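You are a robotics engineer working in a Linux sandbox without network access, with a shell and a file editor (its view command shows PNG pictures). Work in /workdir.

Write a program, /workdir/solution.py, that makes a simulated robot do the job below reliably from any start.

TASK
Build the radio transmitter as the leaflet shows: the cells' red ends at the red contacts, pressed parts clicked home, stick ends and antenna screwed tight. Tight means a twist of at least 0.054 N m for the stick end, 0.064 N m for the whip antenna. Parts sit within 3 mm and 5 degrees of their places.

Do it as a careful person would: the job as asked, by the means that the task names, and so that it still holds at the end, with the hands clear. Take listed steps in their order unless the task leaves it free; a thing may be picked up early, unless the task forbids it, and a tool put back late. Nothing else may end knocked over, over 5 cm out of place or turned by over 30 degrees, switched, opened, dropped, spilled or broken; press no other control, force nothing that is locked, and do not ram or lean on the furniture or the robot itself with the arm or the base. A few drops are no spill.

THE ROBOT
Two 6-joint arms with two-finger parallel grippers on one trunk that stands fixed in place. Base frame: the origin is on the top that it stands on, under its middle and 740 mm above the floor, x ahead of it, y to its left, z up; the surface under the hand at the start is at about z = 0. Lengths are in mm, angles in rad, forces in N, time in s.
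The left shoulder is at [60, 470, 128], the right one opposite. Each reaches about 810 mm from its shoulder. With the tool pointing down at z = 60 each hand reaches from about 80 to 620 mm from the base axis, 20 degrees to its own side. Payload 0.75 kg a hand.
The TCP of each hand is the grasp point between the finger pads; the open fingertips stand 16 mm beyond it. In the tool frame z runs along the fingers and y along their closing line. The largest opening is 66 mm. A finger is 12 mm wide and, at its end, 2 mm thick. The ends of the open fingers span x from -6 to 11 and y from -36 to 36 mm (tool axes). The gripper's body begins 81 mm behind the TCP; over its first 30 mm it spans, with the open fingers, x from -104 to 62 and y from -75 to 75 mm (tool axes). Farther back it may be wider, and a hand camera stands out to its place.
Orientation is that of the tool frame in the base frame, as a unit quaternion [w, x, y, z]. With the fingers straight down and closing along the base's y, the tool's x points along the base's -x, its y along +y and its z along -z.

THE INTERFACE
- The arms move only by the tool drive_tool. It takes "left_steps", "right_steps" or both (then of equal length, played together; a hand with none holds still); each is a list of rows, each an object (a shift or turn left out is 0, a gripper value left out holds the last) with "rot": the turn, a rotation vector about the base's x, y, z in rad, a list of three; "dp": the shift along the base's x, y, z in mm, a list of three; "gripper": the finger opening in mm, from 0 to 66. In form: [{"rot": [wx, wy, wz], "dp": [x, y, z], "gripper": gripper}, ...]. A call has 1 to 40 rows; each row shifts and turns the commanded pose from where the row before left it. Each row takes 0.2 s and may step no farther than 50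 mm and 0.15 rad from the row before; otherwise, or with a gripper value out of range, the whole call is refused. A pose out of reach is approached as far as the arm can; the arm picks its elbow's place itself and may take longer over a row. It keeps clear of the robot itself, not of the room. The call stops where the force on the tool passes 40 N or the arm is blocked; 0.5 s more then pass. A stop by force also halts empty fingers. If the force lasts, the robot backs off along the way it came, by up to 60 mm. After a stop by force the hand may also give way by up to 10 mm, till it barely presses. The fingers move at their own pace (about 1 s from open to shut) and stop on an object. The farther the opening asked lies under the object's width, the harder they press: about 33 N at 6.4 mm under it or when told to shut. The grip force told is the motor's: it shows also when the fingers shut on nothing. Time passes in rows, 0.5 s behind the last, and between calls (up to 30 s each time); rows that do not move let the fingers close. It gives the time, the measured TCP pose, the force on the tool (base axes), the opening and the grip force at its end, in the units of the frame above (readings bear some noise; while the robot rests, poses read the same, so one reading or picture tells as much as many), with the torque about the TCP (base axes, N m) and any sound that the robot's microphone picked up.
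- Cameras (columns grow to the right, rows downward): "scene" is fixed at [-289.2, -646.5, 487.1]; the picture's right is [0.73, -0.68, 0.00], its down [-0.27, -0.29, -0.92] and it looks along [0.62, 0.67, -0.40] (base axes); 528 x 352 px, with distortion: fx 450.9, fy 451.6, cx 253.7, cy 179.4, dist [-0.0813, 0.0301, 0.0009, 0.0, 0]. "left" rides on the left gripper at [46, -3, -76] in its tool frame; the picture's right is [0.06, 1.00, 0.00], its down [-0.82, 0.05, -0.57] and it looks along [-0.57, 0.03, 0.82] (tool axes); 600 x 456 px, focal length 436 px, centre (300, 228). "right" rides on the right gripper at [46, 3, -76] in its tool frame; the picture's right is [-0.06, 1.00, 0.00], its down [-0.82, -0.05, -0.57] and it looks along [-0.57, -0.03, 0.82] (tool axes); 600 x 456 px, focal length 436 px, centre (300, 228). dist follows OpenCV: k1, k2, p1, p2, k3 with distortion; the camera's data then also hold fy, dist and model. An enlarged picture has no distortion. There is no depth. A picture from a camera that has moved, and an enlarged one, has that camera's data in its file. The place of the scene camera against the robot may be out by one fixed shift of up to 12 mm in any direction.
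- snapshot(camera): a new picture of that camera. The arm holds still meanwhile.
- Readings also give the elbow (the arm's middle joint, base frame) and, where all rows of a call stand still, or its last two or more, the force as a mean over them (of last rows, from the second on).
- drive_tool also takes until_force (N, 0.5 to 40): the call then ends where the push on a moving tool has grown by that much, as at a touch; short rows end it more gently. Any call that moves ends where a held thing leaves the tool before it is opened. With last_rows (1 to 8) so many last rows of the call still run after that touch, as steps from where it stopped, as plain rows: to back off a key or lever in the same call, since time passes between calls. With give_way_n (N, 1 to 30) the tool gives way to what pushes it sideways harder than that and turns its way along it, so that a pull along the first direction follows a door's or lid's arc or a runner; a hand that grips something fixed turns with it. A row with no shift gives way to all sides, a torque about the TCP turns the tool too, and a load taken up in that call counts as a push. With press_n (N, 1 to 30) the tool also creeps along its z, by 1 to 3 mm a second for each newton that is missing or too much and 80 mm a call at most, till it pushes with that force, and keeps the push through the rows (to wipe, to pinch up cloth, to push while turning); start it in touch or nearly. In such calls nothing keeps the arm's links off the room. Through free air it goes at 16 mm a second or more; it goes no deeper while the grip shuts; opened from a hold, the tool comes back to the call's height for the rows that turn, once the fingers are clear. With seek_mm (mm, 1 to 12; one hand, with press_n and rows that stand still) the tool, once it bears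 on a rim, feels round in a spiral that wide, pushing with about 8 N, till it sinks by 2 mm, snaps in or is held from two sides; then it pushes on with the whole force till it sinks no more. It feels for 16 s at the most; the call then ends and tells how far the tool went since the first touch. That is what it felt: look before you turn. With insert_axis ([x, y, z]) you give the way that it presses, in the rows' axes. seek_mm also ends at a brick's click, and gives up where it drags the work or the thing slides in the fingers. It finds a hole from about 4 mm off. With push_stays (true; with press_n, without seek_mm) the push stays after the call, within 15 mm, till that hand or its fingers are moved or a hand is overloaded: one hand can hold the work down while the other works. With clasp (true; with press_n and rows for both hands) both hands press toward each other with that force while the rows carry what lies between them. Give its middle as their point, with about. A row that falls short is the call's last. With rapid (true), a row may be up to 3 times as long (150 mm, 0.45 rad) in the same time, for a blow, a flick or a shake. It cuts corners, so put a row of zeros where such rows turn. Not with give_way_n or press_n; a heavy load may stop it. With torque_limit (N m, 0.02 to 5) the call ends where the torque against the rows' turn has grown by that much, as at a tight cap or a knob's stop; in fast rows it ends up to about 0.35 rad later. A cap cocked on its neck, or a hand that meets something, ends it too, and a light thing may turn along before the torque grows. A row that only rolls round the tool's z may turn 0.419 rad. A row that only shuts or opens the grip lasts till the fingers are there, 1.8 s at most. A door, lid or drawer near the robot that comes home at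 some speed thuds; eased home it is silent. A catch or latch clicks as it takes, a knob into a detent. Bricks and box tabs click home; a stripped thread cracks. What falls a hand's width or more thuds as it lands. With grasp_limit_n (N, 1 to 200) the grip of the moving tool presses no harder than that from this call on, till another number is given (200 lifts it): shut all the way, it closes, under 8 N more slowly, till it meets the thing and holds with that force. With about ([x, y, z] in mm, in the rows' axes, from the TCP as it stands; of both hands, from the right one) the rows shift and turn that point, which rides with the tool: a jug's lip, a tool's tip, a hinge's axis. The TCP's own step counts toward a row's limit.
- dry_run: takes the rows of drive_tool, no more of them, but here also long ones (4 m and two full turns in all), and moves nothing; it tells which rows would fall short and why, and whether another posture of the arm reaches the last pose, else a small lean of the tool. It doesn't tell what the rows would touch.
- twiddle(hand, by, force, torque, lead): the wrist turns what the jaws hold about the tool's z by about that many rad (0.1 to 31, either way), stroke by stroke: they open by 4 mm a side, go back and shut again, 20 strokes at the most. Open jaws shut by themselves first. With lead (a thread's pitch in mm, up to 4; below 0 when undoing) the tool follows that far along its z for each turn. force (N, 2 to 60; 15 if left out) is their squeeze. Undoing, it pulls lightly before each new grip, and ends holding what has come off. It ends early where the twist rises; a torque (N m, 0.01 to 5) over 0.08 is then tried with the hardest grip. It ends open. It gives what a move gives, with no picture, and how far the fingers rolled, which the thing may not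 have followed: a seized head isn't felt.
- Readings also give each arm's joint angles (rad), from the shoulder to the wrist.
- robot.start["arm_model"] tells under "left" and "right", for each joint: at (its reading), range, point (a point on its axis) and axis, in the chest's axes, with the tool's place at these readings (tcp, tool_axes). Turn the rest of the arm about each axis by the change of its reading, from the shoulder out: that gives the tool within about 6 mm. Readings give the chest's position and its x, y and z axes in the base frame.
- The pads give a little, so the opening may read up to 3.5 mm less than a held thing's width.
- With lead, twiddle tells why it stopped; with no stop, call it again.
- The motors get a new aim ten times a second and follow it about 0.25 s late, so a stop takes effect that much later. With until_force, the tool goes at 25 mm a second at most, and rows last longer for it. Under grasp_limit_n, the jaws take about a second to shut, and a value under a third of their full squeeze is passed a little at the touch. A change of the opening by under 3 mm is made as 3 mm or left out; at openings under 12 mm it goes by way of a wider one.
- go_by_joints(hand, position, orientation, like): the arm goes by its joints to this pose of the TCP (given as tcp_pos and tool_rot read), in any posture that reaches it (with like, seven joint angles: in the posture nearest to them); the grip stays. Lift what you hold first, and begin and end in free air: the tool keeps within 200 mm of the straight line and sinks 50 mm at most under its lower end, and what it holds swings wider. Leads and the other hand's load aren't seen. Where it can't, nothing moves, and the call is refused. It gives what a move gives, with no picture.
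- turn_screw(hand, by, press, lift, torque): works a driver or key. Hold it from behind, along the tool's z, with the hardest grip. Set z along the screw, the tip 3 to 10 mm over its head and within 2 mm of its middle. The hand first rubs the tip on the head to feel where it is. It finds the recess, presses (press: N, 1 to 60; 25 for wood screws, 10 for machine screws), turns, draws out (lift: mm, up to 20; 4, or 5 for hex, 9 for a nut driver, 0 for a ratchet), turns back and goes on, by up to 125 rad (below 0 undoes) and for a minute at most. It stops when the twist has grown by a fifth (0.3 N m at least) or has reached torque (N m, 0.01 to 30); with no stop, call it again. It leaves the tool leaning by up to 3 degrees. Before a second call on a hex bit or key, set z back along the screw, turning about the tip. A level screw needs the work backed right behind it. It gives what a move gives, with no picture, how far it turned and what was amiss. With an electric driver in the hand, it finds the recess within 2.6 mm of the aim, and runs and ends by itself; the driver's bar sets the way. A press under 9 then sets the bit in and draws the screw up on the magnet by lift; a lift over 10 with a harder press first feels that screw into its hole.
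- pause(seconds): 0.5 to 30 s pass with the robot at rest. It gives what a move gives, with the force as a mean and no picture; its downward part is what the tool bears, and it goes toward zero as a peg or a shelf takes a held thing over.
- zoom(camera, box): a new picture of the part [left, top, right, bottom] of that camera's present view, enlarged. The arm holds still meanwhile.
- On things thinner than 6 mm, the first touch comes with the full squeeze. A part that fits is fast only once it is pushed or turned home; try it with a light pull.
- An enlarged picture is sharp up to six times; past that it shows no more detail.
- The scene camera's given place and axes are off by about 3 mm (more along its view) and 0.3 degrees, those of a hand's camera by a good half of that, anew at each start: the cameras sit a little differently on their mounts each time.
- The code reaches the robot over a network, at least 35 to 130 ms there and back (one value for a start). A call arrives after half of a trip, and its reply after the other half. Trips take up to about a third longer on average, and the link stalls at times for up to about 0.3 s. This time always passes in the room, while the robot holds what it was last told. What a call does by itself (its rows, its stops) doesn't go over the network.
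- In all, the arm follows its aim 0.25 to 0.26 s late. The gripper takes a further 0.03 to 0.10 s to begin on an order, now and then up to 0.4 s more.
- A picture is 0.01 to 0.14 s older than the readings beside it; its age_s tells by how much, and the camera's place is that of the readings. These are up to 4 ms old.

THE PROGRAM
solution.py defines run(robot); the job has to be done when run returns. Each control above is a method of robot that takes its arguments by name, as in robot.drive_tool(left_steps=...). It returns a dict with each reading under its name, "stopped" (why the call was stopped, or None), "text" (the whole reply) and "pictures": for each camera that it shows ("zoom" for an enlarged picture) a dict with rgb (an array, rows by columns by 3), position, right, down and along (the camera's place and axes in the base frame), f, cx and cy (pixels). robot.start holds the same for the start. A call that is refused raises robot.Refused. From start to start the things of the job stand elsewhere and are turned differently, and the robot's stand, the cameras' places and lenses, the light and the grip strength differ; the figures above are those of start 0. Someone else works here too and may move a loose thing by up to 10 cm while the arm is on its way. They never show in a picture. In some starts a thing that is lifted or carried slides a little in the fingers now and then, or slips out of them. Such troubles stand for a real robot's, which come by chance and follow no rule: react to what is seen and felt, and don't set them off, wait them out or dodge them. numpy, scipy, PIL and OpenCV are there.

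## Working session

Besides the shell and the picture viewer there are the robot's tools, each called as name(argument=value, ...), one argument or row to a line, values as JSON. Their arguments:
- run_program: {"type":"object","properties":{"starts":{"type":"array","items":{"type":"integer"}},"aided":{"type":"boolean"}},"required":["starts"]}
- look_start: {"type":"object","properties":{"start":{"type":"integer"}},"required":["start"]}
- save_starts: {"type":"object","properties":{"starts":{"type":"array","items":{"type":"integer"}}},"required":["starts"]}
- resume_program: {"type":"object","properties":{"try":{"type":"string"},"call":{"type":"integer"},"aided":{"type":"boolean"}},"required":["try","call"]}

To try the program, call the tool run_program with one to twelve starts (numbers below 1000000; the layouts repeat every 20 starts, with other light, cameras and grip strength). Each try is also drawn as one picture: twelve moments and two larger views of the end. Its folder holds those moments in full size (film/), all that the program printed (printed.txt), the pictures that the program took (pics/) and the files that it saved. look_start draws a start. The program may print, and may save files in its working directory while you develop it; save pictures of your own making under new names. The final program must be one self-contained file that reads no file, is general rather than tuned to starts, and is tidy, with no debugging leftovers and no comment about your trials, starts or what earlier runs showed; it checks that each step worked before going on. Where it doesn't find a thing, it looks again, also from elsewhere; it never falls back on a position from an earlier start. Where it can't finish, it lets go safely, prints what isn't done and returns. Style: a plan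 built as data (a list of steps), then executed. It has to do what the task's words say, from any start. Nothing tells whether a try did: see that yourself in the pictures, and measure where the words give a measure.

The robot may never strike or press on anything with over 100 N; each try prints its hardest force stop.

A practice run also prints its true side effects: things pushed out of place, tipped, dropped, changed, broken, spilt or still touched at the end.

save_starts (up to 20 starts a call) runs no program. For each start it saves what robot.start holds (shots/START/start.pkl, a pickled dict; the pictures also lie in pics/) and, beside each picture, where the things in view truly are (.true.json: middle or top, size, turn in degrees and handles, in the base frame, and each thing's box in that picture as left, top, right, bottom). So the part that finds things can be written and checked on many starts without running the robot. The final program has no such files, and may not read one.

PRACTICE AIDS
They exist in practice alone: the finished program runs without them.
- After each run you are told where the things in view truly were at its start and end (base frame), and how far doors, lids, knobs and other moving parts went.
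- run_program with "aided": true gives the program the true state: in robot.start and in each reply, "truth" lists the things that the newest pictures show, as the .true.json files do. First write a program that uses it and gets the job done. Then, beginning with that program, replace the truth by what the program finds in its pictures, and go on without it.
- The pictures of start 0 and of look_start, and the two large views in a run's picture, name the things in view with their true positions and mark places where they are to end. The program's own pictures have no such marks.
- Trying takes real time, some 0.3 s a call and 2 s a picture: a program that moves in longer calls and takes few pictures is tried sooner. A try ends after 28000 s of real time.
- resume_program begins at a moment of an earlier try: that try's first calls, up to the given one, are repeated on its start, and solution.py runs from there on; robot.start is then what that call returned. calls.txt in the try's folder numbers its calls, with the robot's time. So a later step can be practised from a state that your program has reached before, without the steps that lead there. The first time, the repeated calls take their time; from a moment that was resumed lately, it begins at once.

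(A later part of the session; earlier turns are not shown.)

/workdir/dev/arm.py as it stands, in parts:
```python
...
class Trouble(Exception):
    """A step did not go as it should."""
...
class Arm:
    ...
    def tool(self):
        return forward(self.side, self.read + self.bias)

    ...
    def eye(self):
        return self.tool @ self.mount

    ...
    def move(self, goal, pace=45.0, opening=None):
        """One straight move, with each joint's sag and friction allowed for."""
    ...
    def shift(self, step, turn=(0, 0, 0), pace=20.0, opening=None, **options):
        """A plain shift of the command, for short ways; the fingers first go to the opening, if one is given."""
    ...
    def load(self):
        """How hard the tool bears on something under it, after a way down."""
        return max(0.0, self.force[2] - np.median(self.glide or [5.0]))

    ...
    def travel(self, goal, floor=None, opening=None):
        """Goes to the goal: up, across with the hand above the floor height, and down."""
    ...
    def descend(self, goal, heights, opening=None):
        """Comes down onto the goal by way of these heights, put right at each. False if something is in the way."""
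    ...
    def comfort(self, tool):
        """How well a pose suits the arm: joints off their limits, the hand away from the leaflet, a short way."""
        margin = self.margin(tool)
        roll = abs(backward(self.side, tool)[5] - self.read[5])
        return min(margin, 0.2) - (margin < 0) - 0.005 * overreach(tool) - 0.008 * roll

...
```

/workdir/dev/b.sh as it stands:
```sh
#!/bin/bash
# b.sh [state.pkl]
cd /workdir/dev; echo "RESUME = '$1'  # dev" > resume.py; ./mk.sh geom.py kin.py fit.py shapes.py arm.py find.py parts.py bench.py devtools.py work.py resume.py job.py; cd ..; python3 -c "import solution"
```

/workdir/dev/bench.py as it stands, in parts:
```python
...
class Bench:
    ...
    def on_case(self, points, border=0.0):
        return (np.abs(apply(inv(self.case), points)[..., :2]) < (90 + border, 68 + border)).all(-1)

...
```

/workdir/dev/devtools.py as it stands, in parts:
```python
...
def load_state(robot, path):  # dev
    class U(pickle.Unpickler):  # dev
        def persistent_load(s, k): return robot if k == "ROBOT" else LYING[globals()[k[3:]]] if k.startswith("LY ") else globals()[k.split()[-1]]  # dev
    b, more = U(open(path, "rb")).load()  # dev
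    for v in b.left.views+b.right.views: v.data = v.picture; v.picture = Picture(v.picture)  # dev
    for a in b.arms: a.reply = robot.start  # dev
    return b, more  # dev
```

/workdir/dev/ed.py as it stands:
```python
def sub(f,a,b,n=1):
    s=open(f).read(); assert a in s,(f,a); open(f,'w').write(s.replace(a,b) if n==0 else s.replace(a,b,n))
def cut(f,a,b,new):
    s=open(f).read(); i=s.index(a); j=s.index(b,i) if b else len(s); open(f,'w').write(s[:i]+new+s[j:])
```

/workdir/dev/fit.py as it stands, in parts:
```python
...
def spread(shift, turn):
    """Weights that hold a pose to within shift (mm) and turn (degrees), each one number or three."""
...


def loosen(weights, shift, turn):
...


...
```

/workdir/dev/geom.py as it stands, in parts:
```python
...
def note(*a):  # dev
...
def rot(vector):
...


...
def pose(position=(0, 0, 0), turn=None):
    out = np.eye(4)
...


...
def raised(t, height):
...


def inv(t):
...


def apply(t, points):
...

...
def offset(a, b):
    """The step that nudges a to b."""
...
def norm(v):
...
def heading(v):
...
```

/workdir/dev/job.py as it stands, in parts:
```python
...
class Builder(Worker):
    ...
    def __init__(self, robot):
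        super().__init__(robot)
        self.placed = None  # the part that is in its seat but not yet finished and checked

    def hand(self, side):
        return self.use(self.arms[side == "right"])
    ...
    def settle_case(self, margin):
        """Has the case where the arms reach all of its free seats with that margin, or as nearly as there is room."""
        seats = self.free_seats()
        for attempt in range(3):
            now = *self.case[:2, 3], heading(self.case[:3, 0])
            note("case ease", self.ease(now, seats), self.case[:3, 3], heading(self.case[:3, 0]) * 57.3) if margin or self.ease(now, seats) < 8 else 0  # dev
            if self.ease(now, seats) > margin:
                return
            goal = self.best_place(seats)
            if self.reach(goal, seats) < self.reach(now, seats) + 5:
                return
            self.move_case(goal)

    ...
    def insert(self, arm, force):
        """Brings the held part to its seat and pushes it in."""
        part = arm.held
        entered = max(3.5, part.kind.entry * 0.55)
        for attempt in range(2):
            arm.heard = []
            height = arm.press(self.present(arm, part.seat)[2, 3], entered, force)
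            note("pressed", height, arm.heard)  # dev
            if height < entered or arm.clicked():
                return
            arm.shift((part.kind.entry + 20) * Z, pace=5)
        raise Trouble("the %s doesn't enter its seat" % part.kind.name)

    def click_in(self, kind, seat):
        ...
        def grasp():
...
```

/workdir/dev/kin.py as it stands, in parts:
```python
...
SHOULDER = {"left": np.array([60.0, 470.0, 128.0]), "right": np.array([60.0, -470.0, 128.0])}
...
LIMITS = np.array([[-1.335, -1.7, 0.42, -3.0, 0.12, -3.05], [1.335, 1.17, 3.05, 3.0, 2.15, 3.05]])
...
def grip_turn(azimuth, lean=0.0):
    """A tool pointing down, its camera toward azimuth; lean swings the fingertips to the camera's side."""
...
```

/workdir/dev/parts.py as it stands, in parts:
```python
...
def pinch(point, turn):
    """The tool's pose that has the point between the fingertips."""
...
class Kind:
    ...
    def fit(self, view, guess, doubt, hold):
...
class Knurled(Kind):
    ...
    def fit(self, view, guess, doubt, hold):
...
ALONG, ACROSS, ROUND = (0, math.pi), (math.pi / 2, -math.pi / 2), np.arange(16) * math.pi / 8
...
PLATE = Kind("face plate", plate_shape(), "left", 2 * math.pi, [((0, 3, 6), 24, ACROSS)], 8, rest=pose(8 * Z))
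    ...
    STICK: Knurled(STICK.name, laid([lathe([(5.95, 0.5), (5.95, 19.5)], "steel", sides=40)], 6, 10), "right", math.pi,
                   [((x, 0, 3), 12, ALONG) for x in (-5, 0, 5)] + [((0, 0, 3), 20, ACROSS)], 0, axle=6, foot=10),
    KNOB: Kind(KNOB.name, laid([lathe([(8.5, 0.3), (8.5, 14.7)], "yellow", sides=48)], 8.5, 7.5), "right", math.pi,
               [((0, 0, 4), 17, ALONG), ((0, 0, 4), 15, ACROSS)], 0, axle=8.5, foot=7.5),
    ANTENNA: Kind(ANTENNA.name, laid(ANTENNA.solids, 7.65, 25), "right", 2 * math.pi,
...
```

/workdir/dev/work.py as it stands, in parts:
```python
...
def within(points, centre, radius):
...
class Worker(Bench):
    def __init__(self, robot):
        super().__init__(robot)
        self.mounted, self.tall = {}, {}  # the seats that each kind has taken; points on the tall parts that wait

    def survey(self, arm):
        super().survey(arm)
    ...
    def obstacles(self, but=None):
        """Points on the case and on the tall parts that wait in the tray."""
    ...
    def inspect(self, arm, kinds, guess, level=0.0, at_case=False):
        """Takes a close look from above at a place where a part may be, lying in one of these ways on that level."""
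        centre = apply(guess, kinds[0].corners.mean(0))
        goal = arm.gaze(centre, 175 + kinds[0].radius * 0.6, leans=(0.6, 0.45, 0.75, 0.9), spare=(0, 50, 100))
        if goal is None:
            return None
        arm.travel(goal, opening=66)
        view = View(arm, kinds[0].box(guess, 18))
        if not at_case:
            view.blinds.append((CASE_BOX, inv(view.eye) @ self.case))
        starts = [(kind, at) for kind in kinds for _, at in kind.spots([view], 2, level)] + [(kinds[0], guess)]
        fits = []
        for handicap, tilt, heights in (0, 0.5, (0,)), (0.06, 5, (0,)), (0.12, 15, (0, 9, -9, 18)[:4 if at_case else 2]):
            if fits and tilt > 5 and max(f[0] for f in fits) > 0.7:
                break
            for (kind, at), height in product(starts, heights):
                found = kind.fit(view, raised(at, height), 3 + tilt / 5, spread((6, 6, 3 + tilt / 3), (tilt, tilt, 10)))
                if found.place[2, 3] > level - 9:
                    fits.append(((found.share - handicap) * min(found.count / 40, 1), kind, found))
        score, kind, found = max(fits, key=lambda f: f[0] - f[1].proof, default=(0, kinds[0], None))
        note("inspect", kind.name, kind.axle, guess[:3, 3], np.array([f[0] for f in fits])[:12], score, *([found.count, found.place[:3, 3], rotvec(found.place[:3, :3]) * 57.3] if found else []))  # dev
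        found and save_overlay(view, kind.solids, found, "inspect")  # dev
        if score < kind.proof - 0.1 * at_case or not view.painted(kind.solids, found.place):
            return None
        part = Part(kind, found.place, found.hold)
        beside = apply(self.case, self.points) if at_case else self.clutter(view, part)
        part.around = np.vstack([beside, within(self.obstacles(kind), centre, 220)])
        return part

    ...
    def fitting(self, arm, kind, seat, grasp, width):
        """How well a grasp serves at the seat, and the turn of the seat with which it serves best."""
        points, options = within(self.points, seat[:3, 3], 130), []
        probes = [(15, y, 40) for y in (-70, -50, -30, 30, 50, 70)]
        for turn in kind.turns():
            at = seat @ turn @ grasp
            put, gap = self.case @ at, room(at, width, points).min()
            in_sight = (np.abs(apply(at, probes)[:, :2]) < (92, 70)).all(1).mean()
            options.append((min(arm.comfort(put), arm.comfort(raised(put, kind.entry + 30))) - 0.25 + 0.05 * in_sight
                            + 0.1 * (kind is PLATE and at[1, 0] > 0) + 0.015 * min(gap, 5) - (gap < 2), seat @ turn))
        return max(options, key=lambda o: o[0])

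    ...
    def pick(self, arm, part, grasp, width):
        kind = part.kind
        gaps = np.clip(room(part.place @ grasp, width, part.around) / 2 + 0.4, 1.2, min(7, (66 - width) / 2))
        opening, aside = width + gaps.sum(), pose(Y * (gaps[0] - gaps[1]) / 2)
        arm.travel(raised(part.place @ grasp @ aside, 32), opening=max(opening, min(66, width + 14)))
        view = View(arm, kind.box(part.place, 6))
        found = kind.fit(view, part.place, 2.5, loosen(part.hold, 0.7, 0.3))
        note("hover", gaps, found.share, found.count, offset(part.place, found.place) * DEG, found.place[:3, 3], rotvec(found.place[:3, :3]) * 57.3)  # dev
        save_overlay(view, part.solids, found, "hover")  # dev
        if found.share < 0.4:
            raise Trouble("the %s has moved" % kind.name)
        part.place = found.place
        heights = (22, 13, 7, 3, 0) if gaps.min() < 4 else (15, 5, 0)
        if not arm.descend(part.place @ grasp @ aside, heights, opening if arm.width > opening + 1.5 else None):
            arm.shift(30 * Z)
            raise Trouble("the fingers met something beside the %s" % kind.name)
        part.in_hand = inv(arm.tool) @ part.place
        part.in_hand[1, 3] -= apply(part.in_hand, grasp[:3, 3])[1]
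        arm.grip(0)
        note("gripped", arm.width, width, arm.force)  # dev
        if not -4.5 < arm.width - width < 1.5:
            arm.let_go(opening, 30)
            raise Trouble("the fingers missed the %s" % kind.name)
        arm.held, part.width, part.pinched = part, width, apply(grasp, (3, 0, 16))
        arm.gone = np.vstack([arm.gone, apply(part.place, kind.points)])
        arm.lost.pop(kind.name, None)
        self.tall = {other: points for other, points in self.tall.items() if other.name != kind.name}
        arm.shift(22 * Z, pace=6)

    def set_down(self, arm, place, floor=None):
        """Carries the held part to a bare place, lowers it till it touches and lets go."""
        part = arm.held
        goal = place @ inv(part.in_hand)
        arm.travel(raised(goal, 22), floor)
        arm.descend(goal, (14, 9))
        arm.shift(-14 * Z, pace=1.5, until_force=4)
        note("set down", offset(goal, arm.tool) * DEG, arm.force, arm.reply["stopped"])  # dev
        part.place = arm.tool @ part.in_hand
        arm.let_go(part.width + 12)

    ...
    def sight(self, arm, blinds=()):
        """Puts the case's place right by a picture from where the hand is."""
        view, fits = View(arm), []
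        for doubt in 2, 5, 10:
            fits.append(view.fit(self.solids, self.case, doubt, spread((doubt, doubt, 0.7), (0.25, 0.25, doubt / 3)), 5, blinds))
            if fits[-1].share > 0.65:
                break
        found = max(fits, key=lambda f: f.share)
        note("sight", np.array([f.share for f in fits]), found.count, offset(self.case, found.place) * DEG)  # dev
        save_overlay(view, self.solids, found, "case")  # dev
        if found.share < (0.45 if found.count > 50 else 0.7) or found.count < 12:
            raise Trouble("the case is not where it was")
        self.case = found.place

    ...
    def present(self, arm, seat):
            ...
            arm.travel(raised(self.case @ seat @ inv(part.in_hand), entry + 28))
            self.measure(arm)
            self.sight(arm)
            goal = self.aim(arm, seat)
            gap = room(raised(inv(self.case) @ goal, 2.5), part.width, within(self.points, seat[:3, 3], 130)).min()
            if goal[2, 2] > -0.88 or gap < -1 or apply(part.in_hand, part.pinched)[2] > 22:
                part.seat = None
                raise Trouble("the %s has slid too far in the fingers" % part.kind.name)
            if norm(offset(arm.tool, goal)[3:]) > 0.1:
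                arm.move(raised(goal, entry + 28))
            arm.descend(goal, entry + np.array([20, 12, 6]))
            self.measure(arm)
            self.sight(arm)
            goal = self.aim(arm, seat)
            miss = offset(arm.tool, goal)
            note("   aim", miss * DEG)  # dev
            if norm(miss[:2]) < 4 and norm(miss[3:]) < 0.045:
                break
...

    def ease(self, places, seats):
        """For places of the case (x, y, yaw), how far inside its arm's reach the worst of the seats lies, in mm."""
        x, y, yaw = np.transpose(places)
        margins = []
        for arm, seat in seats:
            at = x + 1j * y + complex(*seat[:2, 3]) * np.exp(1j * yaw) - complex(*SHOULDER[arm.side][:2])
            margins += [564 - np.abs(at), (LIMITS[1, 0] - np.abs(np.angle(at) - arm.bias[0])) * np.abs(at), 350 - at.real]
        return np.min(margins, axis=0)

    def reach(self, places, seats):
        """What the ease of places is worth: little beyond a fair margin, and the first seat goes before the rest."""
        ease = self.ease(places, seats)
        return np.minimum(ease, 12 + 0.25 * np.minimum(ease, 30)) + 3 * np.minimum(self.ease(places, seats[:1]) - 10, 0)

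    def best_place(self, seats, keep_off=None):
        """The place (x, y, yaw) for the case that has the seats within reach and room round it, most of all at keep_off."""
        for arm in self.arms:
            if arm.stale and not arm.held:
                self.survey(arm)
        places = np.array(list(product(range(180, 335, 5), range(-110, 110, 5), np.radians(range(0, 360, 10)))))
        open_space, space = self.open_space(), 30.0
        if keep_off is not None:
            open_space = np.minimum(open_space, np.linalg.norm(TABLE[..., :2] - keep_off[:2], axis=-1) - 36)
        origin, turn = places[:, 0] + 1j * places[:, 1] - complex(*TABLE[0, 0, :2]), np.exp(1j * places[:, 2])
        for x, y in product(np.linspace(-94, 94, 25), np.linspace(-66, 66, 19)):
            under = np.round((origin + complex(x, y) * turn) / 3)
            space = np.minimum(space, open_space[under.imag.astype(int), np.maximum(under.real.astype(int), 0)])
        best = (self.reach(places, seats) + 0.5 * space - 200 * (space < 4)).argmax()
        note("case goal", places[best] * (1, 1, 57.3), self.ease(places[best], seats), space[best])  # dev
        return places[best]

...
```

```bash
cd /workdir; python3 - <<'E'
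import json,glob,numpy as np,math
for s in list(range(20))+[37,57,59]:
    T=[]
    for f in glob.glob(f'shots/{s}/pics/*.true.json'):
        for t in json.load(open(f))['things']:
            if not any(t['name']==u['name'] and t['centre']==u['centre'] for u in T): T.append(t)
    trays=[t for t in T if 'tray' in t['name']]; out=[]
    for t in T:
        if any(n in t['name'] for n in('tray','leaflet','case')): continue
        for tr in trays:
            d=(complex(*t['centre'][:2])-complex(*tr['centre'][:2]))/np.exp(1j*math.radians(tr['yaw']))
            hx,hy=tr['size'][0]/2,tr['size'][1]/2
            e=max(abs(d.real)-hx,abs(d.imag)-hy)
            r=min(t['size'][:2])/2
            if abs(e)-r<14: out.append('%s %s%.0f(t%d)'%(t['name'],'out' if e>0 else 'in',abs(e)-r,t['tilt']))
    print(s,out)
E
```

```text
0 ['trim knob in4(t0)']
1 ['round cell in10(t0)', 'trim knob out12(t0)', 'round cell in4(t6)']
2 ['face plate in-33(t2)', 'screen in13(t0)', 'stick end in6(t90)', 'round cell in13(t79)']
3 ['trim knob out8(t0)', 'trim knob out8(t0)']
4 []
5 ['red gimbal in13(t0)', 'face plate in-26(t2)']
6 ['blue gimbal in3(t0)', 'face plate in-38(t3)', 'trim knob out8(t0)', 'round cell in10(t14)', 'trim knob out11(t0)']
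7 ['red gimbal in11(t0)', 'blue gimbal in6(t0)', 'stick end out12(t90)', 'trim knob in14(t0)', 'trim knob out4(t0)']
8 ['face plate in-13(t1)', 'screen in13(t0)', 'stick end out6(t90)']
9 ['stick end out6(t90)', 'round cell out7(t11)']
10 ['trim knob out4(t0)', 'round cell out6(t34)', 'trim knob in12(t0)']
11 []
12 ['round cell in3(t10)']
13 ['face plate in-8(t1)', 'trim knob out11(t0)']
14 ['radio module in11(t0)', 'stick end in12(t90)', 'trim knob in10(t0)', 'trim knob out12(t0)']
15 ['radio module out2(t0)', 'trim knob in4(t0)']
16 ['trim knob out8(t0)', 'round cell out6(t0)', 'trim knob out8(t0)']
17 ['stick end out0(t90)', 'trim knob in4(t0)', 'trim knob in4(t0)']
18 ['face plate in-12(t1)', 'radio module in14(t0)', 'round cell in6(t7)']
19 ['round cell in8(t20)', 'trim knob in2(t0)']
37 ['trim knob in4(t0)', 'trim knob in4(t0)']
57 ['stick end out0(t90)', 'trim knob in4(t0)']
59 ['round cell in7(t20)', 'trim knob in3(t0)']
```

```bash
cd /workdir/dev; python3 - <<'E'
from ed import *
sub('work.py',"if norm(offset(arm.tool, goal)[3:]) > 0.1:\n                arm.move(raised(goal, entry + 28))","if norm(offset(arm.tool, goal)[3:]) > 0.03:\n                arm.move(raised(goal, entry + 31))")
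sub('work.py','''            options.append((min(arm.comfort(put), arm.comfort(raised(put, kind.entry + 30))) - 0.25 + 0.05 * in_sight
                            + 0.1 * (kind is PLATE and at[1, 0] > 0) + 0.015 * min(gap, 5) - (gap < 2), seat @ turn))''',
'''            misses = sum(at[:3, 0] @ way > 0.8 for way in self.missed)
            options.append((min(arm.comfort(put), arm.comfort(raised(put, kind.entry + 30))) - 0.32 + 0.12 * in_sight
                            + 0.1 * (kind is PLATE and at[1, 0] > 0) + 0.015 * min(gap, 5) - (gap < 2) - 0.1 * misses,
                            seat @ turn))''')
sub('work.py','''        self.mounted, self.tall = {}, {}  # the seats that each kind has taken; points on the tall parts that wait
''','''        self.mounted, self.tall = {}, {}  # the seats that each kind has taken; points on the tall parts that wait
        self.bumps, self.missed = [], []  # for the part at work: where the fingers were stopped; how the hand stood at a miss
''')
sub('work.py','''            if fits[-1].share > 0.65:
                break
        found = max(fits, key=lambda f: f.share)''','''            if fits[-1].share > 0.65:
                break
        found = max(fits, key=lambda f: f.share - 0.04 * min(norm(offset(self.case, f.place)[:2]), 4))''')
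sub('work.py',"part.around = np.vstack([beside, within(self.obstacles(kind), centre, 220)])","part.around = np.vstack([beside, within(self.obstacles(kind), centre, 220), *self.bumps])")
sub('work.py','''        found = kind.fit(view, part.place, 2.5, loosen(part.hold, 0.7, 0.3))
''','''        found = kind.fit(view, part.place, 2.5, loosen(part.hold, 0.7, 0.3))
        if found.share < 0.4 and self.on_case(part.place[:3, 3]):
            found = max((kind.fit(view, part.place @ pose((0, 0, top), rot(tilt)) @ pose((0, 0, -top)), 3, spread((1.5, 1.5, 3), 10))
                         for top in [kind.corners[:, 2].max()] for tilt in np.vstack([np.eye(3)[:2], -np.eye(3)[:2]]) * 0.2),
                        key=lambda f: f.share)
''')
sub('work.py','''            arm.shift(30 * Z)
            raise Trouble("the fingers met something beside the %s" % kind.name)
''','''            self.bumps.append(apply(arm.tool, [(3, side * (arm.width / 2 + 1), 16) for side in (1, -1)]))
            arm.shift(30 * Z)
            if kind.axle and abs(gaps[0] - gaps[1]) > 1 and abs(grasp[1, 1]) > 0.9:
                self.roll_away(arm, part, arm.tool[:3, 1] * np.sign(gaps[0] - gaps[1]))
            raise Trouble("the fingers met something beside the %s" % kind.name)
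''')
sub('work.py','''    def set_down(self, arm, place, floor=None):''','''    def roll_away(self, arm, part, way):
        """Rolls a lying part some millimetres that way under the shut fingertips, off what it lies against."""
        top = apply(part.place, 2 * part.kind.axle * Z)
        goal = max((pinch(top, grip_turn(heading(way) + turn)) for turn in ALONG), key=arm.comfort)
        arm.travel(raised(goal, 25), opening=0)
        arm.descend(goal, (15, 8, 3))
        arm.shift(-9 * Z, pace=1.5, until_force=3)
        arm.shift(13 * way, pace=3)
        arm.shift(30 * Z)
        self.bumps = []

    def set_down(self, arm, place, floor=None):''')
cut('work.py','    def ease(self, places, seats):','    def best_place(','''    def ease(self, places, seats):
        """For each seat and each place of the case (x, y, yaw), how far inside its arm's reach the seat lies, in mm."""
        x, y, yaw = np.transpose(places)
        margins = []
        for arm, seat in seats:
            at = x + 1j * y + complex(*seat[:2, 3]) * np.exp(1j * yaw) - complex(*SHOULDER[arm.side][:2])
            swing_left = (LIMITS[1, 0] - np.abs(np.angle(at) - arm.bias[0])) * np.abs(at)
            margins.append(np.minimum(np.minimum(564 - np.abs(at), swing_left), 350 - at.real))
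        return np.array(margins)

    def reach(self, places, seats):
        """What places are worth: the worst seat counts most, but little beyond a fair margin; the first goes before the rest."""
        ease = self.ease(places, seats)
        worst = ease.min(0)
        return np.minimum(worst, 12 + 0.25 * np.minimum(worst, 30)) + 3 * np.minimum(ease[0] - 10, 0) \\
            + 0.4 * np.minimum(ease, 60).mean(0)

''')
sub('work.py',"self.ease(places[best], seats), space[best])","self.ease(places[best], seats).min(), space[best])")
sub('job.py','''note("case ease", self.ease(now, seats), self.case[:3, 3], heading(self.case[:3, 0]) * 57.3) if margin or self.ease(now, seats) < 8 else 0''','''note("case ease", self.ease(now, seats).min(), self.case[:3, 3], heading(self.case[:3, 0]) * 57.3) if margin or self.ease(now, seats).min() < 8 else 0''')
sub('job.py',"if self.ease(now, seats) > margin:","if self.ease(now, seats).min() > margin:")
sub('job.py','''            arm.shift((part.kind.entry + 20) * Z, pace=5)
        raise''','''            arm.shift((part.kind.entry + 20) * Z, pace=5)
        self.missed.append((inv(self.case) @ arm.tool)[:3, 0])
        raise''')
sub('job.py','''        self.placed = None

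    def rise''','''        self.placed, self.bumps, self.missed = None, [], []

    def rise''')
sub('parts.py',"[((x, 0, 3), 12, ALONG) for x in (-5, 0, 5)] + [((0, 0, 3), 20, ACROSS)], 0, axle=6, foot=10),","[((x, 0, 3), 12, ALONG) for x in (-5, 0, 5)] + [((0, y, 3), 20, ACROSS) for y in (-4.5, -2.5, 0, 2.5, 4.5)],\n                   0, axle=6, foot=10),")
sub('parts.py',"[((0, 0, 4), 17, ALONG), ((0, 0, 4), 15, ACROSS)], 0, axle=8.5, foot=7.5),","[((0, 0, 4), 17, ALONG)] + [((0, y, 4), 15, ACROSS) for y in (-4, 0, 4)], 0, axle=8.5, foot=7.5),")
sub('devtools.py','''    for a in b.arms: a.reply = robot.start  # dev''','''    for a in b.arms: a.reply = robot.start  # dev
    b.bumps, b.missed = [], []  # dev''')
E
cat ed.py; ./b.sh /workdir/runs/040_start57/state_12.pkl
```

```text
def sub(f,a,b,n=1):
    s=open(f).read(); assert a in s,(f,a); open(f,'w').write(s.replace(a,b) if n==0 else s.replace(a,b,n))
def cut(f,a,b,new):
    s=open(f).read(); i=s.index(a); j=s.index(b,i) if b else len(s); open(f,'w').write(s[:i]+new+s[j:])
```

resume_program(
  try="040_start57",
  call=705,
)

```text
start 57: the program ran to its end; ended at 1315 s after 329 calls; force stops 0; side effects: none; picture: runs/043_start57/film.png
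truly, at the start (base frame, mm): transmitter case middle [267.0, 16.0, 22.0], turned -170.0 degrees; red gimbal middle [370.0, -179.0, 28.0], turned -90.0 degrees; blue gimbal middle [304.0, -265.0, 28.0], turned 28.0 degrees; face plate middle [332.0, 284.0, 19.0], turned -81.0 degrees; screen middle [213.0, 310.0, 12.0], turned -81.0 degrees; radio module middle [229.0, 187.0, 14.0], turned 46.0 degrees; stick end middle [306.0, -124.0, 6.0], turned -90.0 degrees; round cell middle [243.0, -184.0, 14.0], turned -146.0 degrees; stick end middle [300.0, -215.0, 16.0], turned -90.0 degrees; trim knob middle [408.0, -290.0, 13.0], turned 136.0 degrees; whip antenna middle [370.0, -325.0, 40.0], turned -90.0 degrees; gimbal tray middle [300.0, -245.0, 8.0], turned -90.0 degrees; transmitter leaflet middle [563.0, 71.0, 133.0], turned -89.0 degrees; face plate tray middle [297.0, 278.0, 7.0], turned -81.0 degrees
truly, at the end (base frame, mm): transmitter case middle [251.0, -22.0, 22.0], turned -180.0 degrees; red gimbal middle [301.0, -42.0, 28.0], turned 0.0 degrees; blue gimbal middle [201.0, -42.0, 28.0], turned 91.0 degrees; face plate middle [251.0, -22.0, 36.0], turned -180.0 degrees; screen middle [251.0, 14.0, 39.0], turned 0.0 degrees; stick end middle [301.0, -42.0, 52.0], turned -131.0 degrees; trim knob middle [326.0, -76.0, 43.0], turned 43.0 degrees; stick end middle [201.0, -42.0, 52.0], turned -64.0 degrees; trim knob middle [178.0, -76.0, 43.0], turned -112.0 degrees; whip antenna middle [252.0, -76.0, 71.0], turned -22.0 degrees; face plate tray middle [297.0, 278.0, 7.0], turned -81.0 degrees; gimbal tray middle [289.0, -251.0, 8.0], turned -90.0 degrees
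the transmitter is built
```

```bash
cd /workdir; dev/S.sh 043 | cut -c1-1500; dev/b.sh
```

```text
## /workdir/runs/043_start57

first stick end r0 c0 s0 MB 220: I(0.82 @307,-127,3) {ends [0.034, 0.191] [306.63 -126.41 0.25] -0.31} {lean grasp -8.42 -0.06} {spot 0.71 [330. -270. 0.]} H(7. 7.|0.71) I(0.73 @328,-270,0) {ends [0.288, 0.017] [327.88 -269.79 6.17] -0.22} {lean grasp 16.0 0.18} {spot 0.77 [335.46 -272.26 9.85]} H(7. 7.|0.86) I(0.78 @327,-269,5) C(0.43/0.36) H(7. 7.|0.83) h0.84 h0.79 P1.02 set0.69(1.2,0°) set0.66(0.5,1°) 
second stick end r234 c6 s1054.9 MB 318: I(0.96 @297,-219,5) C(0.31/0.36) H(7. 7.|0.64) h0.68 h0.78 P0.26 set0.65(0.7,0°) <right stopped in row 5 (right hand): the torque grew by the amount asked; the commanded pose is now the m> <right stopped in row 3 (right hand): the torque grew by the amount asked; the commanded pose is now the m> set0.74(0.9,0°) 
whip antenna r407 c10 s1181.7 MB 325: I(0.91 @363,-333,1) C(0.43/0.35) H(7. 7.|0.61) h0.81 h0.9 P1.45 set0.83(0.6,1°) <right stopped in row 5 (right hand): the torque grew by the amount asked; the commanded pose is now the m> <right stopped in row 2 (right hand): the torque grew by the amount asked; the commanded pose is now the m> set0.87(1.1,0°) 
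end r585 c15 s1315.3:
```

run_program(
  starts=[61,62,63,66,68,70,77,78,79,80],
)

```text
start 61: the program ran to its end; ended at 1189 s after 956 calls; force stops 0; side effects: none; picture: runs/044_start61/film.png
truly, at the start (base frame, mm): transmitter case middle [235.0, -2.0, 22.0], turned -127.0 degrees; red gimbal middle [364.0, -188.0, 28.0], turned -91.0 degrees; blue gimbal middle [362.0, -268.0, 28.0], turned -91.0 degrees; face plate middle [300.0, 261.0, 19.0], turned -85.0 degrees; screen middle [183.0, 295.0, 12.0], turned -85.0 degrees; radio module middle [206.0, 190.0, 14.0], turned -130.0 degrees; stick end middle [294.0, -174.0, 16.0], turned -91.0 degrees; trim knob middle [275.0, -312.0, 13.0], turned -26.0 degrees; round cell middle [191.0, -277.0, 15.0], turned -80.0 degrees; stick end middle [262.0, -207.0, 12.0], turned 73.0 degrees; trim knob middle [431.0, -348.0, 8.0], turned 24.0 degrees; round cell middle [208.0, -353.0, 18.0], turned 31.0 degrees; whip antenna middle [361.0, -334.0, 40.0], turned -91.0 degrees; gimbal tray middle [293.0, -252.0, 8.0], turned -91.0 degrees; transmitter leaflet middle [537.0, -95.0, 133.0], turned -88.0 degrees; face plate tray middle [265.0, 257.0, 7.0], turned -85.0 degrees
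truly, at the end (base frame, mm): transmitter case middle [260.0, -17.0, 22.0], turned 180.0 degrees; red gimbal middle [310.0, -37.0, 28.0], turned -1.0 degrees; blue gimbal middle [210.0, -37.0, 28.0], turned 0.0 degrees; face plate middle [260.0, -17.0, 36.0], turned -180.0 degrees; screen middle [260.0, 19.0, 39.0], turned 0.0 degrees; stick end middle [210.0, -37.0, 52.0], turned -46.0 degrees; trim knob middle [186.0, -71.0, 43.0], turned 43.0 degrees; stick end middle [310.0, -37.0, 52.0], turned 180.0 degrees; trim knob middle [334.0, -71.0, 43.0], turned -43.0 degrees; whip antenna middle [260.0, -71.0, 71.0], turned -89.0 degrees; face plate tray middle [265.0, 257.0, 7.0], turned -85.0 degrees; gimbal tray middle [288.0, -255.0, 8.0], turned -91.0 degrees
second cell: the cell has slid too far in the fingers
second stick end: the stick end has moved
second stick end: the stick end has moved
the transmitter is built

start 62: the program ran to its end; ended at 891 s after 763 calls; force stops 0; side effects: none; picture: runs/044_start62/film.png
truly, at the start (base frame, mm): transmitter case middle [202.0, -57.0, 22.0], turned -34.0 degrees; red gimbal middle [341.0, -201.0, 28.0], turned -78.0 degrees; blue gimbal middle [357.0, -280.0, 28.0], turned -78.0 degrees; face plate middle [304.0, 304.0, 18.0], turned 36.0 degrees; screen middle [183.0, 196.0, 12.0], turned 124.0 degrees; radio module middle [223.0, 120.0, 14.0], turned 164.0 degrees; stick end middle [328.0, -166.0, 11.0], turned -85.0 degrees; trim knob middle [430.0, -425.0, 8.0], turned 95.0 degrees; round cell middle [183.0, -214.0, 15.0], turned -132.0 degrees; stick end middle [245.0, -192.0, 11.0], turned -6.0 degrees; trim knob middle [256.0, -338.0, 13.0], turned 59.0 degrees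; round cell middle [202.0, -356.0, 14.0], turned -68.0 degrees; whip antenna middle [371.0, -344.0, 40.0], turned -78.0 degrees; transmitter leaflet middle [557.0, -11.0, 133.0], turned -91.0 degrees; face plate tray middle [274.0, 212.0, 7.0], turned -76.0 degrees; gimbal tray middle [286.0, -280.0, 8.0], turned -78.0 degrees
truly, at the end (base frame, mm): transmitter case middle [262.0, -22.0, 22.0], turned 180.0 degrees; red gimbal middle [312.0, -42.0, 28.0], turned -1.0 degrees; blue gimbal middle [212.0, -43.0, 28.0], turned 0.0 degrees; face plate middle [262.0, -22.0, 36.0], turned 180.0 degrees; screen middle [263.0, 14.0, 39.0], turned 180.0 degrees; stick end middle [325.0, -172.0, 11.0], turned -78.0 degrees; trim knob middle [336.0, -77.0, 43.0], turned 162.0 degrees; stick end middle [312.0, -42.0, 52.0], turned 157.0 degrees; trim knob middle [188.0, -76.0, 43.0], turned 104.0 degrees; whip antenna middle [369.0, -352.0, 40.0], turned -78.0 degrees; gimbal tray middle [284.0, -289.0, 8.0], turned -78.0 degrees; face plate tray middle [274.0, 212.0, 7.0], turned -76.0 degrees
second stick end: the fingers missed the stick end
second stick end: the fingers missed the stick end
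second stick end: the fingers missed the stick end
second stick end: the fingers missed the stick end
second stick end: the fingers missed the stick end
second stick end: the fingers missed the stick end
not done: second stick end, whip antenna

start 63: the program ran to its end; ended at 990 s after 859 calls; force stops 0; side effects: none; picture: runs/044_start63/film.png
truly, at the start (base frame, mm): transmitter case middle [340.0, 18.0, 22.0], turned -111.0 degrees; red gimbal middle [372.0, -186.0, 28.0], turned -90.0 degrees; blue gimbal middle [289.0, -328.0, 28.0], turned -78.0 degrees; face plate middle [322.0, 282.0, 19.0], turned -104.0 degrees; screen middle [223.0, 354.0, 12.0], turned -104.0 degrees; radio module middle [195.0, 293.0, 14.0], turned -38.0 degrees; stick end middle [268.0, -179.0, 12.0], turned 109.0 degrees; trim knob middle [299.0, -120.0, 8.0], turned -11.0 degrees; round cell middle [203.0, -178.0, 15.0], turned 76.0 degrees; trim knob middle [165.0, -366.0, 8.0], turned -44.0 degrees; round cell middle [161.0, -272.0, 9.0], turned -90.0 degrees; whip antenna middle [372.0, -332.0, 40.0], turned -90.0 degrees; gimbal tray middle [302.0, -252.0, 8.0], turned -90.0 degrees; transmitter leaflet middle [561.0, 34.0, 133.0], turned -94.0 degrees; face plate tray middle [287.0, 291.0, 7.0], turned -104.0 degrees
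truly, at the end (base frame, mm): transmitter case middle [249.0, -19.0, 22.0], turned -171.0 degrees; red gimbal middle [302.0, -31.0, 28.0], turned 10.0 degrees; blue gimbal middle [203.0, -46.0, 28.0], turned -81.0 degrees; face plate middle [249.0, -19.0, 36.0], turned -171.0 degrees; screen middle [244.0, 17.0, 39.0], turned -171.0 degrees; stick end middle [302.0, -31.0, 52.0], turned -170.0 degrees; trim knob middle [331.0, -61.0, 43.0], turned 56.0 degrees; stick end middle [203.0, -46.0, 52.0], turned -81.0 degrees; trim knob middle [185.0, -84.0, 43.0], turned -81.0 degrees; whip antenna middle [258.0, -72.0, 71.0], turned -13.0 degrees; face plate tray middle [287.0, 291.0, 7.0], turned -104.0 degrees; gimbal tray middle [295.0, -257.0, 8.0], turned -91.0 degrees
the transmitter is built

start 66: the program ran to its end; ended at 1109 s after 970 calls; force stops 0; side effects: none; picture: runs/044_start66/film.png
truly, at the start (base frame, mm): transmitter case middle [342.0, 9.0, 22.0], turned -104.0 degrees; red gimbal middle [362.0, -173.0, 28.0], turned -88.0 degrees; blue gimbal middle [315.0, -329.0, 28.0], turned -89.0 degrees; face plate middle [357.0, 365.0, 20.0], turned -96.0 degrees; screen middle [240.0, 323.0, 12.0], turned -90.0 degrees; radio module middle [282.0, 197.0, 14.0], turned -23.0 degrees; stick end middle [319.0, -163.0, 11.0], turned -95.0 degrees; trim knob middle [162.0, -359.0, 8.0], turned -98.0 degrees; round cell middle [191.0, -191.0, 18.0], turned -169.0 degrees; stick end middle [335.0, -253.0, 11.0], turned 151.0 degrees; trim knob middle [394.0, -372.0, 8.0], turned -37.0 degrees; round cell middle [238.0, -332.0, 14.0], turned 30.0 degrees; whip antenna middle [366.0, -319.0, 40.0], turned -88.0 degrees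; gimbal tray middle [294.0, -241.0, 8.0], turned -88.0 degrees; transmitter leaflet middle [566.0, 62.0, 133.0], turned -88.0 degrees; face plate tray middle [318.0, 277.0, 7.0], turned -90.0 degrees
truly, at the end (base frame, mm): transmitter case middle [252.0, -21.0, 22.0], turned -179.0 degrees; red gimbal middle [303.0, -41.0, 28.0], turned 92.0 degrees; blue gimbal middle [203.0, -41.0, 28.0], turned 91.0 degrees; face plate middle [252.0, -21.0, 36.0], turned -180.0 degrees; screen middle [252.0, 15.0, 39.0], turned 0.0 degrees; stick end middle [303.0, -41.0, 52.0], turned 137.0 degrees; trim knob middle [179.0, -76.0, 43.0], turned -111.0 degrees; stick end middle [272.0, -252.0, 16.0], turned 134.0 degrees; trim knob middle [327.0, -75.0, 43.0], turned -33.0 degrees; whip antenna middle [366.0, -321.0, 40.0], turned -88.0 degrees; face plate tray middle [316.0, 278.0, 7.0], turned -90.0 degrees; gimbal tray middle [294.0, -243.0, 8.0], turned -88.0 degrees
face plate: the face plate slipped out of the fingers
second stick end: the stick end is not where it was put
second stick end: the stick end has moved
second stick end: the stick end is not to be seen
second stick end: the stick end is not to be seen
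second stick end: the stick end has moved
second stick end: the stick end has moved
not done: second stick end, whip antenna

start 68: the program ran to its end; ended at 1128 s after 944 calls; force stops 0; side effects: none; picture: runs/044_start68/film.png
truly, at the start (base frame, mm): transmitter case middle [265.0, 18.0, 22.0], turned -73.0 degrees; red gimbal middle [370.0, -179.0, 28.0], turned -90.0 degrees; blue gimbal middle [377.0, -250.0, 28.0], turned -139.0 degrees; face plate middle [352.0, 331.0, 20.0], turned 161.0 degrees; screen middle [198.0, 319.0, 12.0], turned -115.0 degrees; radio module middle [217.0, 202.0, 14.0], turned 55.0 degrees; stick end middle [228.0, -118.0, 6.0], turned 97.0 degrees; trim knob middle [203.0, -157.0, 13.0], turned 13.0 degrees; round cell middle [227.0, -193.0, 19.0], turned -90.0 degrees; stick end middle [258.0, -231.0, 12.0], turned -120.0 degrees; trim knob middle [270.0, -187.0, 13.0], turned 10.0 degrees; round cell middle [108.0, -267.0, 9.0], turned 90.0 degrees; whip antenna middle [370.0, -325.0, 40.0], turned -90.0 degrees; gimbal tray middle [300.0, -245.0, 8.0], turned -90.0 degrees; transmitter leaflet middle [549.0, -79.0, 133.0], turned -90.0 degrees; face plate tray middle [285.0, 278.0, 7.0], turned -98.0 degrees
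truly, at the end (base frame, mm): transmitter case middle [251.0, -19.0, 22.0], turned -160.0 degrees; red gimbal middle [305.0, -21.0, 28.0], turned -71.0 degrees; blue gimbal middle [211.0, -55.0, 28.0], turned 20.0 degrees; face plate middle [251.0, -19.0, 36.0], turned -160.0 degrees; screen middle [239.0, 14.0, 39.0], turned -160.0 degrees; stick end middle [211.0, -55.0, 52.0], turned -92.0 degrees; trim knob middle [200.0, -95.0, 43.0], turned -11.0 degrees; stick end middle [305.0, -21.0, 52.0], turned -159.0 degrees; trim knob middle [339.0, -45.0, 43.0], turned -17.0 degrees; whip antenna middle [269.0, -70.0, 71.0], turned -158.0 degrees; face plate tray middle [284.0, 278.0, 7.0], turned -98.0 degrees; gimbal tray middle [297.0, -246.0, 8.0], turned -91.0 degrees
first cell: the cell has moved
the transmitter is built

start 70: the program ran to its end; ended at 1042 s after 832 calls; force stops 0; side effects: none; picture: runs/044_start70/film.png
truly, at the start (base frame, mm): transmitter case middle [246.0, 11.0, 22.0], turned -85.0 degrees; red gimbal middle [333.0, -194.0, 28.0], turned 165.0 degrees; blue gimbal middle [320.0, -259.0, 28.0], turned -90.0 degrees; face plate middle [285.0, 254.0, 19.0], turned -96.0 degrees; screen middle [176.0, 311.0, 12.0], turned -96.0 degrees; radio module middle [173.0, 182.0, 14.0], turned -60.0 degrees; stick end middle [250.0, -167.0, 16.0], turned -90.0 degrees; trim knob middle [313.0, -373.0, 8.0], turned 116.0 degrees; round cell middle [219.0, -115.0, 9.0], turned -1.0 degrees; stick end middle [250.0, -215.0, 16.0], turned -90.0 degrees; trim knob middle [350.0, -316.0, 13.0], turned -5.0 degrees; round cell middle [155.0, -263.0, 14.0], turned -93.0 degrees; whip antenna middle [320.0, -325.0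, 40.0], turned -90.0 degrees; transmitter leaflet middle [502.0, 4.0, 133.0], turned -89.0 degrees; gimbal tray middle [250.0, -245.0, 8.0], turned -90.0 degrees; face plate tray middle [249.0, 258.0, 7.0], turned -96.0 degrees
truly, at the end (base frame, mm): transmitter case middle [242.0, -5.0, 22.0], turned 89.0 degrees; red gimbal middle [221.0, -55.0, 28.0], turned -91.0 degrees; blue gimbal middle [223.0, 45.0, 28.0], turned -180.0 degrees; face plate middle [242.0, -5.0, 36.0], turned 89.0 degrees; screen middle [278.0, -6.0, 39.0], turned -90.0 degrees; stick end middle [223.0, 45.0, 52.0], turned -23.0 degrees; trim knob middle [187.0, -79.0, 43.0], turned 158.0 degrees; stick end middle [221.0, -55.0, 52.0], turned -48.0 degrees; trim knob middle [189.0, 69.0, 43.0], turned -8.0 degrees; whip antenna middle [188.0, -5.0, 71.0], turned -158.0 degrees; face plate tray middle [249.0, 258.0, 7.0], turned -96.0 degrees; gimbal tray middle [243.0, -254.0, 8.0], turned -90.0 degrees
the transmitter is built

start 77: the program ran to its end; ended at 1095 s after 948 calls; force stops 0; side effects: none; picture: runs/044_start77/film.png
truly, at the start (base frame, mm): transmitter case middle [267.0, 16.0, 22.0], turned -170.0 degrees; red gimbal middle [370.0, -179.0, 28.0], turned -90.0 degrees; blue gimbal middle [304.0, -265.0, 28.0], turned 28.0 degrees; face plate middle [332.0, 284.0, 19.0], turned -81.0 degrees; screen middle [213.0, 310.0, 12.0], turned -81.0 degrees; radio module middle [229.0, 187.0, 14.0], turned 46.0 degrees; stick end middle [306.0, -124.0, 6.0], turned -90.0 degrees; trim knob middle [264.0, -347.0, 13.0], turned 12.0 degrees; round cell middle [243.0, -184.0, 14.0], turned -146.0 degrees; stick end middle [300.0, -215.0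, 16.0], turned -90.0 degrees; trim knob middle [408.0, -290.0, 13.0], turned 136.0 degrees; round cell middle [203.0, -322.0, 17.0], turned 62.0 degrees; whip antenna middle [370.0, -325.0, 40.0], turned -90.0 degrees; transmitter leaflet middle [563.0, 71.0, 133.0], turned -89.0 degrees; gimbal tray middle [300.0, -245.0, 8.0], turned -90.0 degrees; face plate tray middle [297.0, 278.0, 7.0], turned -81.0 degrees
truly, at the end (base frame, mm): transmitter case middle [246.0, -23.0, 22.0], turned -169.0 degrees; red gimbal middle [299.0, -33.0, 28.0], turned 11.0 degrees; blue gimbal middle [201.0, -52.0, 28.0], turned 102.0 degrees; face plate middle [246.0, -23.0, 36.0], turned -170.0 degrees; screen middle [240.0, 12.0, 39.0], turned -170.0 degrees; stick end middle [299.0, -33.0, 52.0], turned 123.0 degrees; trim knob middle [184.0, -90.0, 43.0], turned 8.0 degrees; stick end middle [201.0, -52.0, 52.0], turned -103.0 degrees; trim knob middle [329.0, -63.0, 43.0], turned 145.0 degrees; whip antenna middle [256.0, -76.0, 71.0], turned -167.0 degrees; face plate tray middle [297.0, 278.0, 7.0], turned -81.0 degrees; gimbal tray middle [293.0, -253.0, 8.0], turned -90.0 degrees
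screen: the screen doesn't click home
first trim knob: the trim knob has moved
first stick end: the fingers met something beside the stick end
the transmitter is built

start 78: the program ran to its end; ended at 1345 s after 1150 calls; force stops 0; side effects: none; picture: runs/044_start78/film.png
truly, at the start (base frame, mm): transmitter case middle [219.0, 1.0, 22.0], turned -31.0 degrees; red gimbal middle [301.0, -273.0, 28.0], turned 113.0 degrees; blue gimbal middle [384.0, -252.0, 28.0], turned -88.0 degrees; face plate middle [345.0, 297.0, 20.0], turned 173.0 degrees; screen middle [201.0, 286.0, 12.0], turned -89.0 degrees; radio module middle [189.0, 156.0, 14.0], turned 20.0 degrees; stick end middle [311.0, -162.0, 16.0], turned -88.0 degrees; round cell middle [167.0, -189.0, 9.0], turned 95.0 degrees; stick end middle [275.0, -212.0, 12.0], turned 24.0 degrees; trim knob middle [171.0, -362.0, 8.0], turned -111.0 degrees; round cell middle [208.0, -246.0, 19.0], turned 20.0 degrees; whip antenna middle [386.0, -317.0, 40.0], turned -88.0 degrees; gimbal tray middle [313.0, -240.0, 8.0], turned -88.0 degrees; face plate tray middle [280.0, 242.0, 7.0], turned -89.0 degrees; transmitter leaflet middle [554.0, -27.0, 133.0], turned -91.0 degrees
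truly, at the end (base frame, mm): transmitter case middle [252.0, -19.0, 22.0], turned 178.0 degrees; red gimbal middle [301.0, -41.0, 28.0], turned 179.0 degrees; blue gimbal middle [201.0, -38.0, 28.0], turned 89.0 degrees; face plate middle [252.0, -19.0, 36.0], turned 178.0 degrees; screen middle [253.0, 17.0, 39.0], turned -2.0 degrees; stick end middle [301.0, -41.0, 52.0], turned -86.0 degrees; trim knob middle [324.0, -76.0, 43.0], turned 94.0 degrees; stick end middle [201.0, -38.0, 52.0], turned 65.0 degrees; trim knob middle [176.0, -71.0, 43.0], turned 174.0 degrees; whip antenna middle [250.0, -73.0, 71.0], turned -179.0 degrees; face plate tray middle [280.0, 242.0, 7.0], turned -89.0 degrees; gimbal tray middle [310.0, -243.0, 8.0], turned -88.0 degrees
first stick end: the stick end is not where it was put
second stick end: the stick end is not to be seen
second stick end: the stick end has moved
second stick end: the stick end has moved
second stick end: the stick end has moved
the transmitter is built

start 79: the program ran to its end; ended at 1098 s after 923 calls; force stops 0; side effects: none; picture: runs/044_start79/film.png
truly, at the start (base frame, mm): transmitter case middle [375.0, -8.0, 22.0], turned 164.0 degrees; red gimbal middle [415.0, -196.0, 28.0], turned -85.0 degrees; blue gimbal middle [421.0, -276.0, 28.0], turned -85.0 degrees; face plate middle [373.0, 225.0, 19.0], turned -99.0 degrees; screen middle [267.0, 288.0, 12.0], turned -99.0 degrees; radio module middle [255.0, 194.0, 14.0], turned -99.0 degrees; stick end middle [362.0, -194.0, 11.0], turned -101.0 degrees; trim knob middle [336.0, -302.0, 13.0], turned -35.0 degrees; round cell middle [240.0, -194.0, 18.0], turned 130.0 degrees; stick end middle [340.0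, -225.0, 11.0], turned -55.0 degrees; trim knob middle [467.0, -352.0, 13.0], turned 163.0 degrees; round cell middle [272.0, -424.0, 9.0], turned -175.0 degrees; whip antenna middle [427.0, -341.0, 40.0], turned -85.0 degrees; gimbal tray middle [350.0, -268.0, 8.0], turned -85.0 degrees; face plate tray middle [337.0, 231.0, 7.0], turned -99.0 degrees; transmitter leaflet middle [606.0, -78.0, 133.0], turned -89.0 degrees
truly, at the end (base frame, mm): transmitter case middle [252.0, -20.0, 22.0], turned -180.0 degrees; red gimbal middle [303.0, -40.0, 28.0], turned 179.0 degrees; blue gimbal middle [203.0, -41.0, 28.0], turned 91.0 degrees; face plate middle [252.0, -20.0, 36.0], turned -180.0 degrees; screen middle [252.0, 16.0, 39.0], turned 0.0 degrees; stick end middle [303.0, -40.0, 52.0], turned 24.0 degrees; trim knob middle [179.0, -75.0, 43.0], turned 44.0 degrees; stick end middle [203.0, -41.0, 52.0], turned -22.0 degrees; trim knob middle [327.0, -74.0, 43.0], turned 158.0 degrees; whip antenna middle [253.0, -74.0, 71.0], turned -77.0 degrees; gimbal tray middle [348.0, -268.0, 8.0], turned -86.0 degrees; face plate tray middle [337.0, 231.0, 7.0], turned -99.0 degrees
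set the case within reach: the case slipped out of the fingers
first trim knob: the fingers met something beside the trim knob
first stick end: the stick end has moved
the transmitter is built

start 80: the program ran to its end; ended at 992 s after 858 calls; force stops 0; side effects: none; picture: runs/044_start80/film.png
truly, at the start (base frame, mm): transmitter case middle [273.0, 32.0, 22.0], turned 84.0 degrees; red gimbal middle [395.0, -198.0, 28.0], turned -90.0 degrees; blue gimbal middle [318.0, -327.0, 28.0], turned 140.0 degrees; face plate middle [303.0, 302.0, 19.0], turned -74.0 degrees; screen middle [181.0, 314.0, 12.0], turned -74.0 degrees; radio module middle [225.0, 193.0, 14.0], turned 120.0 degrees; stick end middle [325.0, -185.0, 16.0], turned -90.0 degrees; trim knob middle [238.0, -260.0, 13.0], turned 175.0 degrees; round cell middle [169.0, -178.0, 9.0], turned 76.0 degrees; stick end middle [341.0, -229.0, 12.0], turned -171.0 degrees; trim knob middle [433.0, -356.0, 13.0], turned -27.0 degrees; round cell middle [166.0, -311.0, 9.0], turned -83.0 degrees; whip antenna middle [395.0, -344.0, 40.0], turned -90.0 degrees; transmitter leaflet middle [562.0, -17.0, 133.0], turned -90.0 degrees; gimbal tray middle [325.0, -263.0, 8.0], turned -90.0 degrees; face plate tray middle [268.0, 292.0, 7.0], turned -74.0 degrees
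truly, at the end (base frame, mm): transmitter case middle [252.0, -27.0, 22.0], turned 90.0 degrees; red gimbal middle [232.0, -77.0, 28.0], turned -1.0 degrees; blue gimbal middle [232.0, 23.0, 28.0], turned -89.0 degrees; face plate middle [252.0, -27.0, 36.0], turned 90.0 degrees; screen middle [288.0, -27.0, 39.0], turned 90.0 degrees; stick end middle [232.0, 23.0, 52.0], turned -23.0 degrees; trim knob middle [198.0, -101.0, 43.0], turned -145.0 degrees; stick end middle [232.0, -77.0, 52.0], turned -43.0 degrees; trim knob middle [198.0, 47.0, 43.0], turned 111.0 degrees; whip antenna middle [198.0, -27.0, 71.0], turned -150.0 degrees; face plate tray middle [268.0, 292.0, 7.0], turned -74.0 degrees; gimbal tray middle [321.0, -268.0, 8.0], turned -90.0 degrees
red gimbal: the red gimbal doesn't enter its seat
red gimbal: the case is not where it was
the transmitter is built
```

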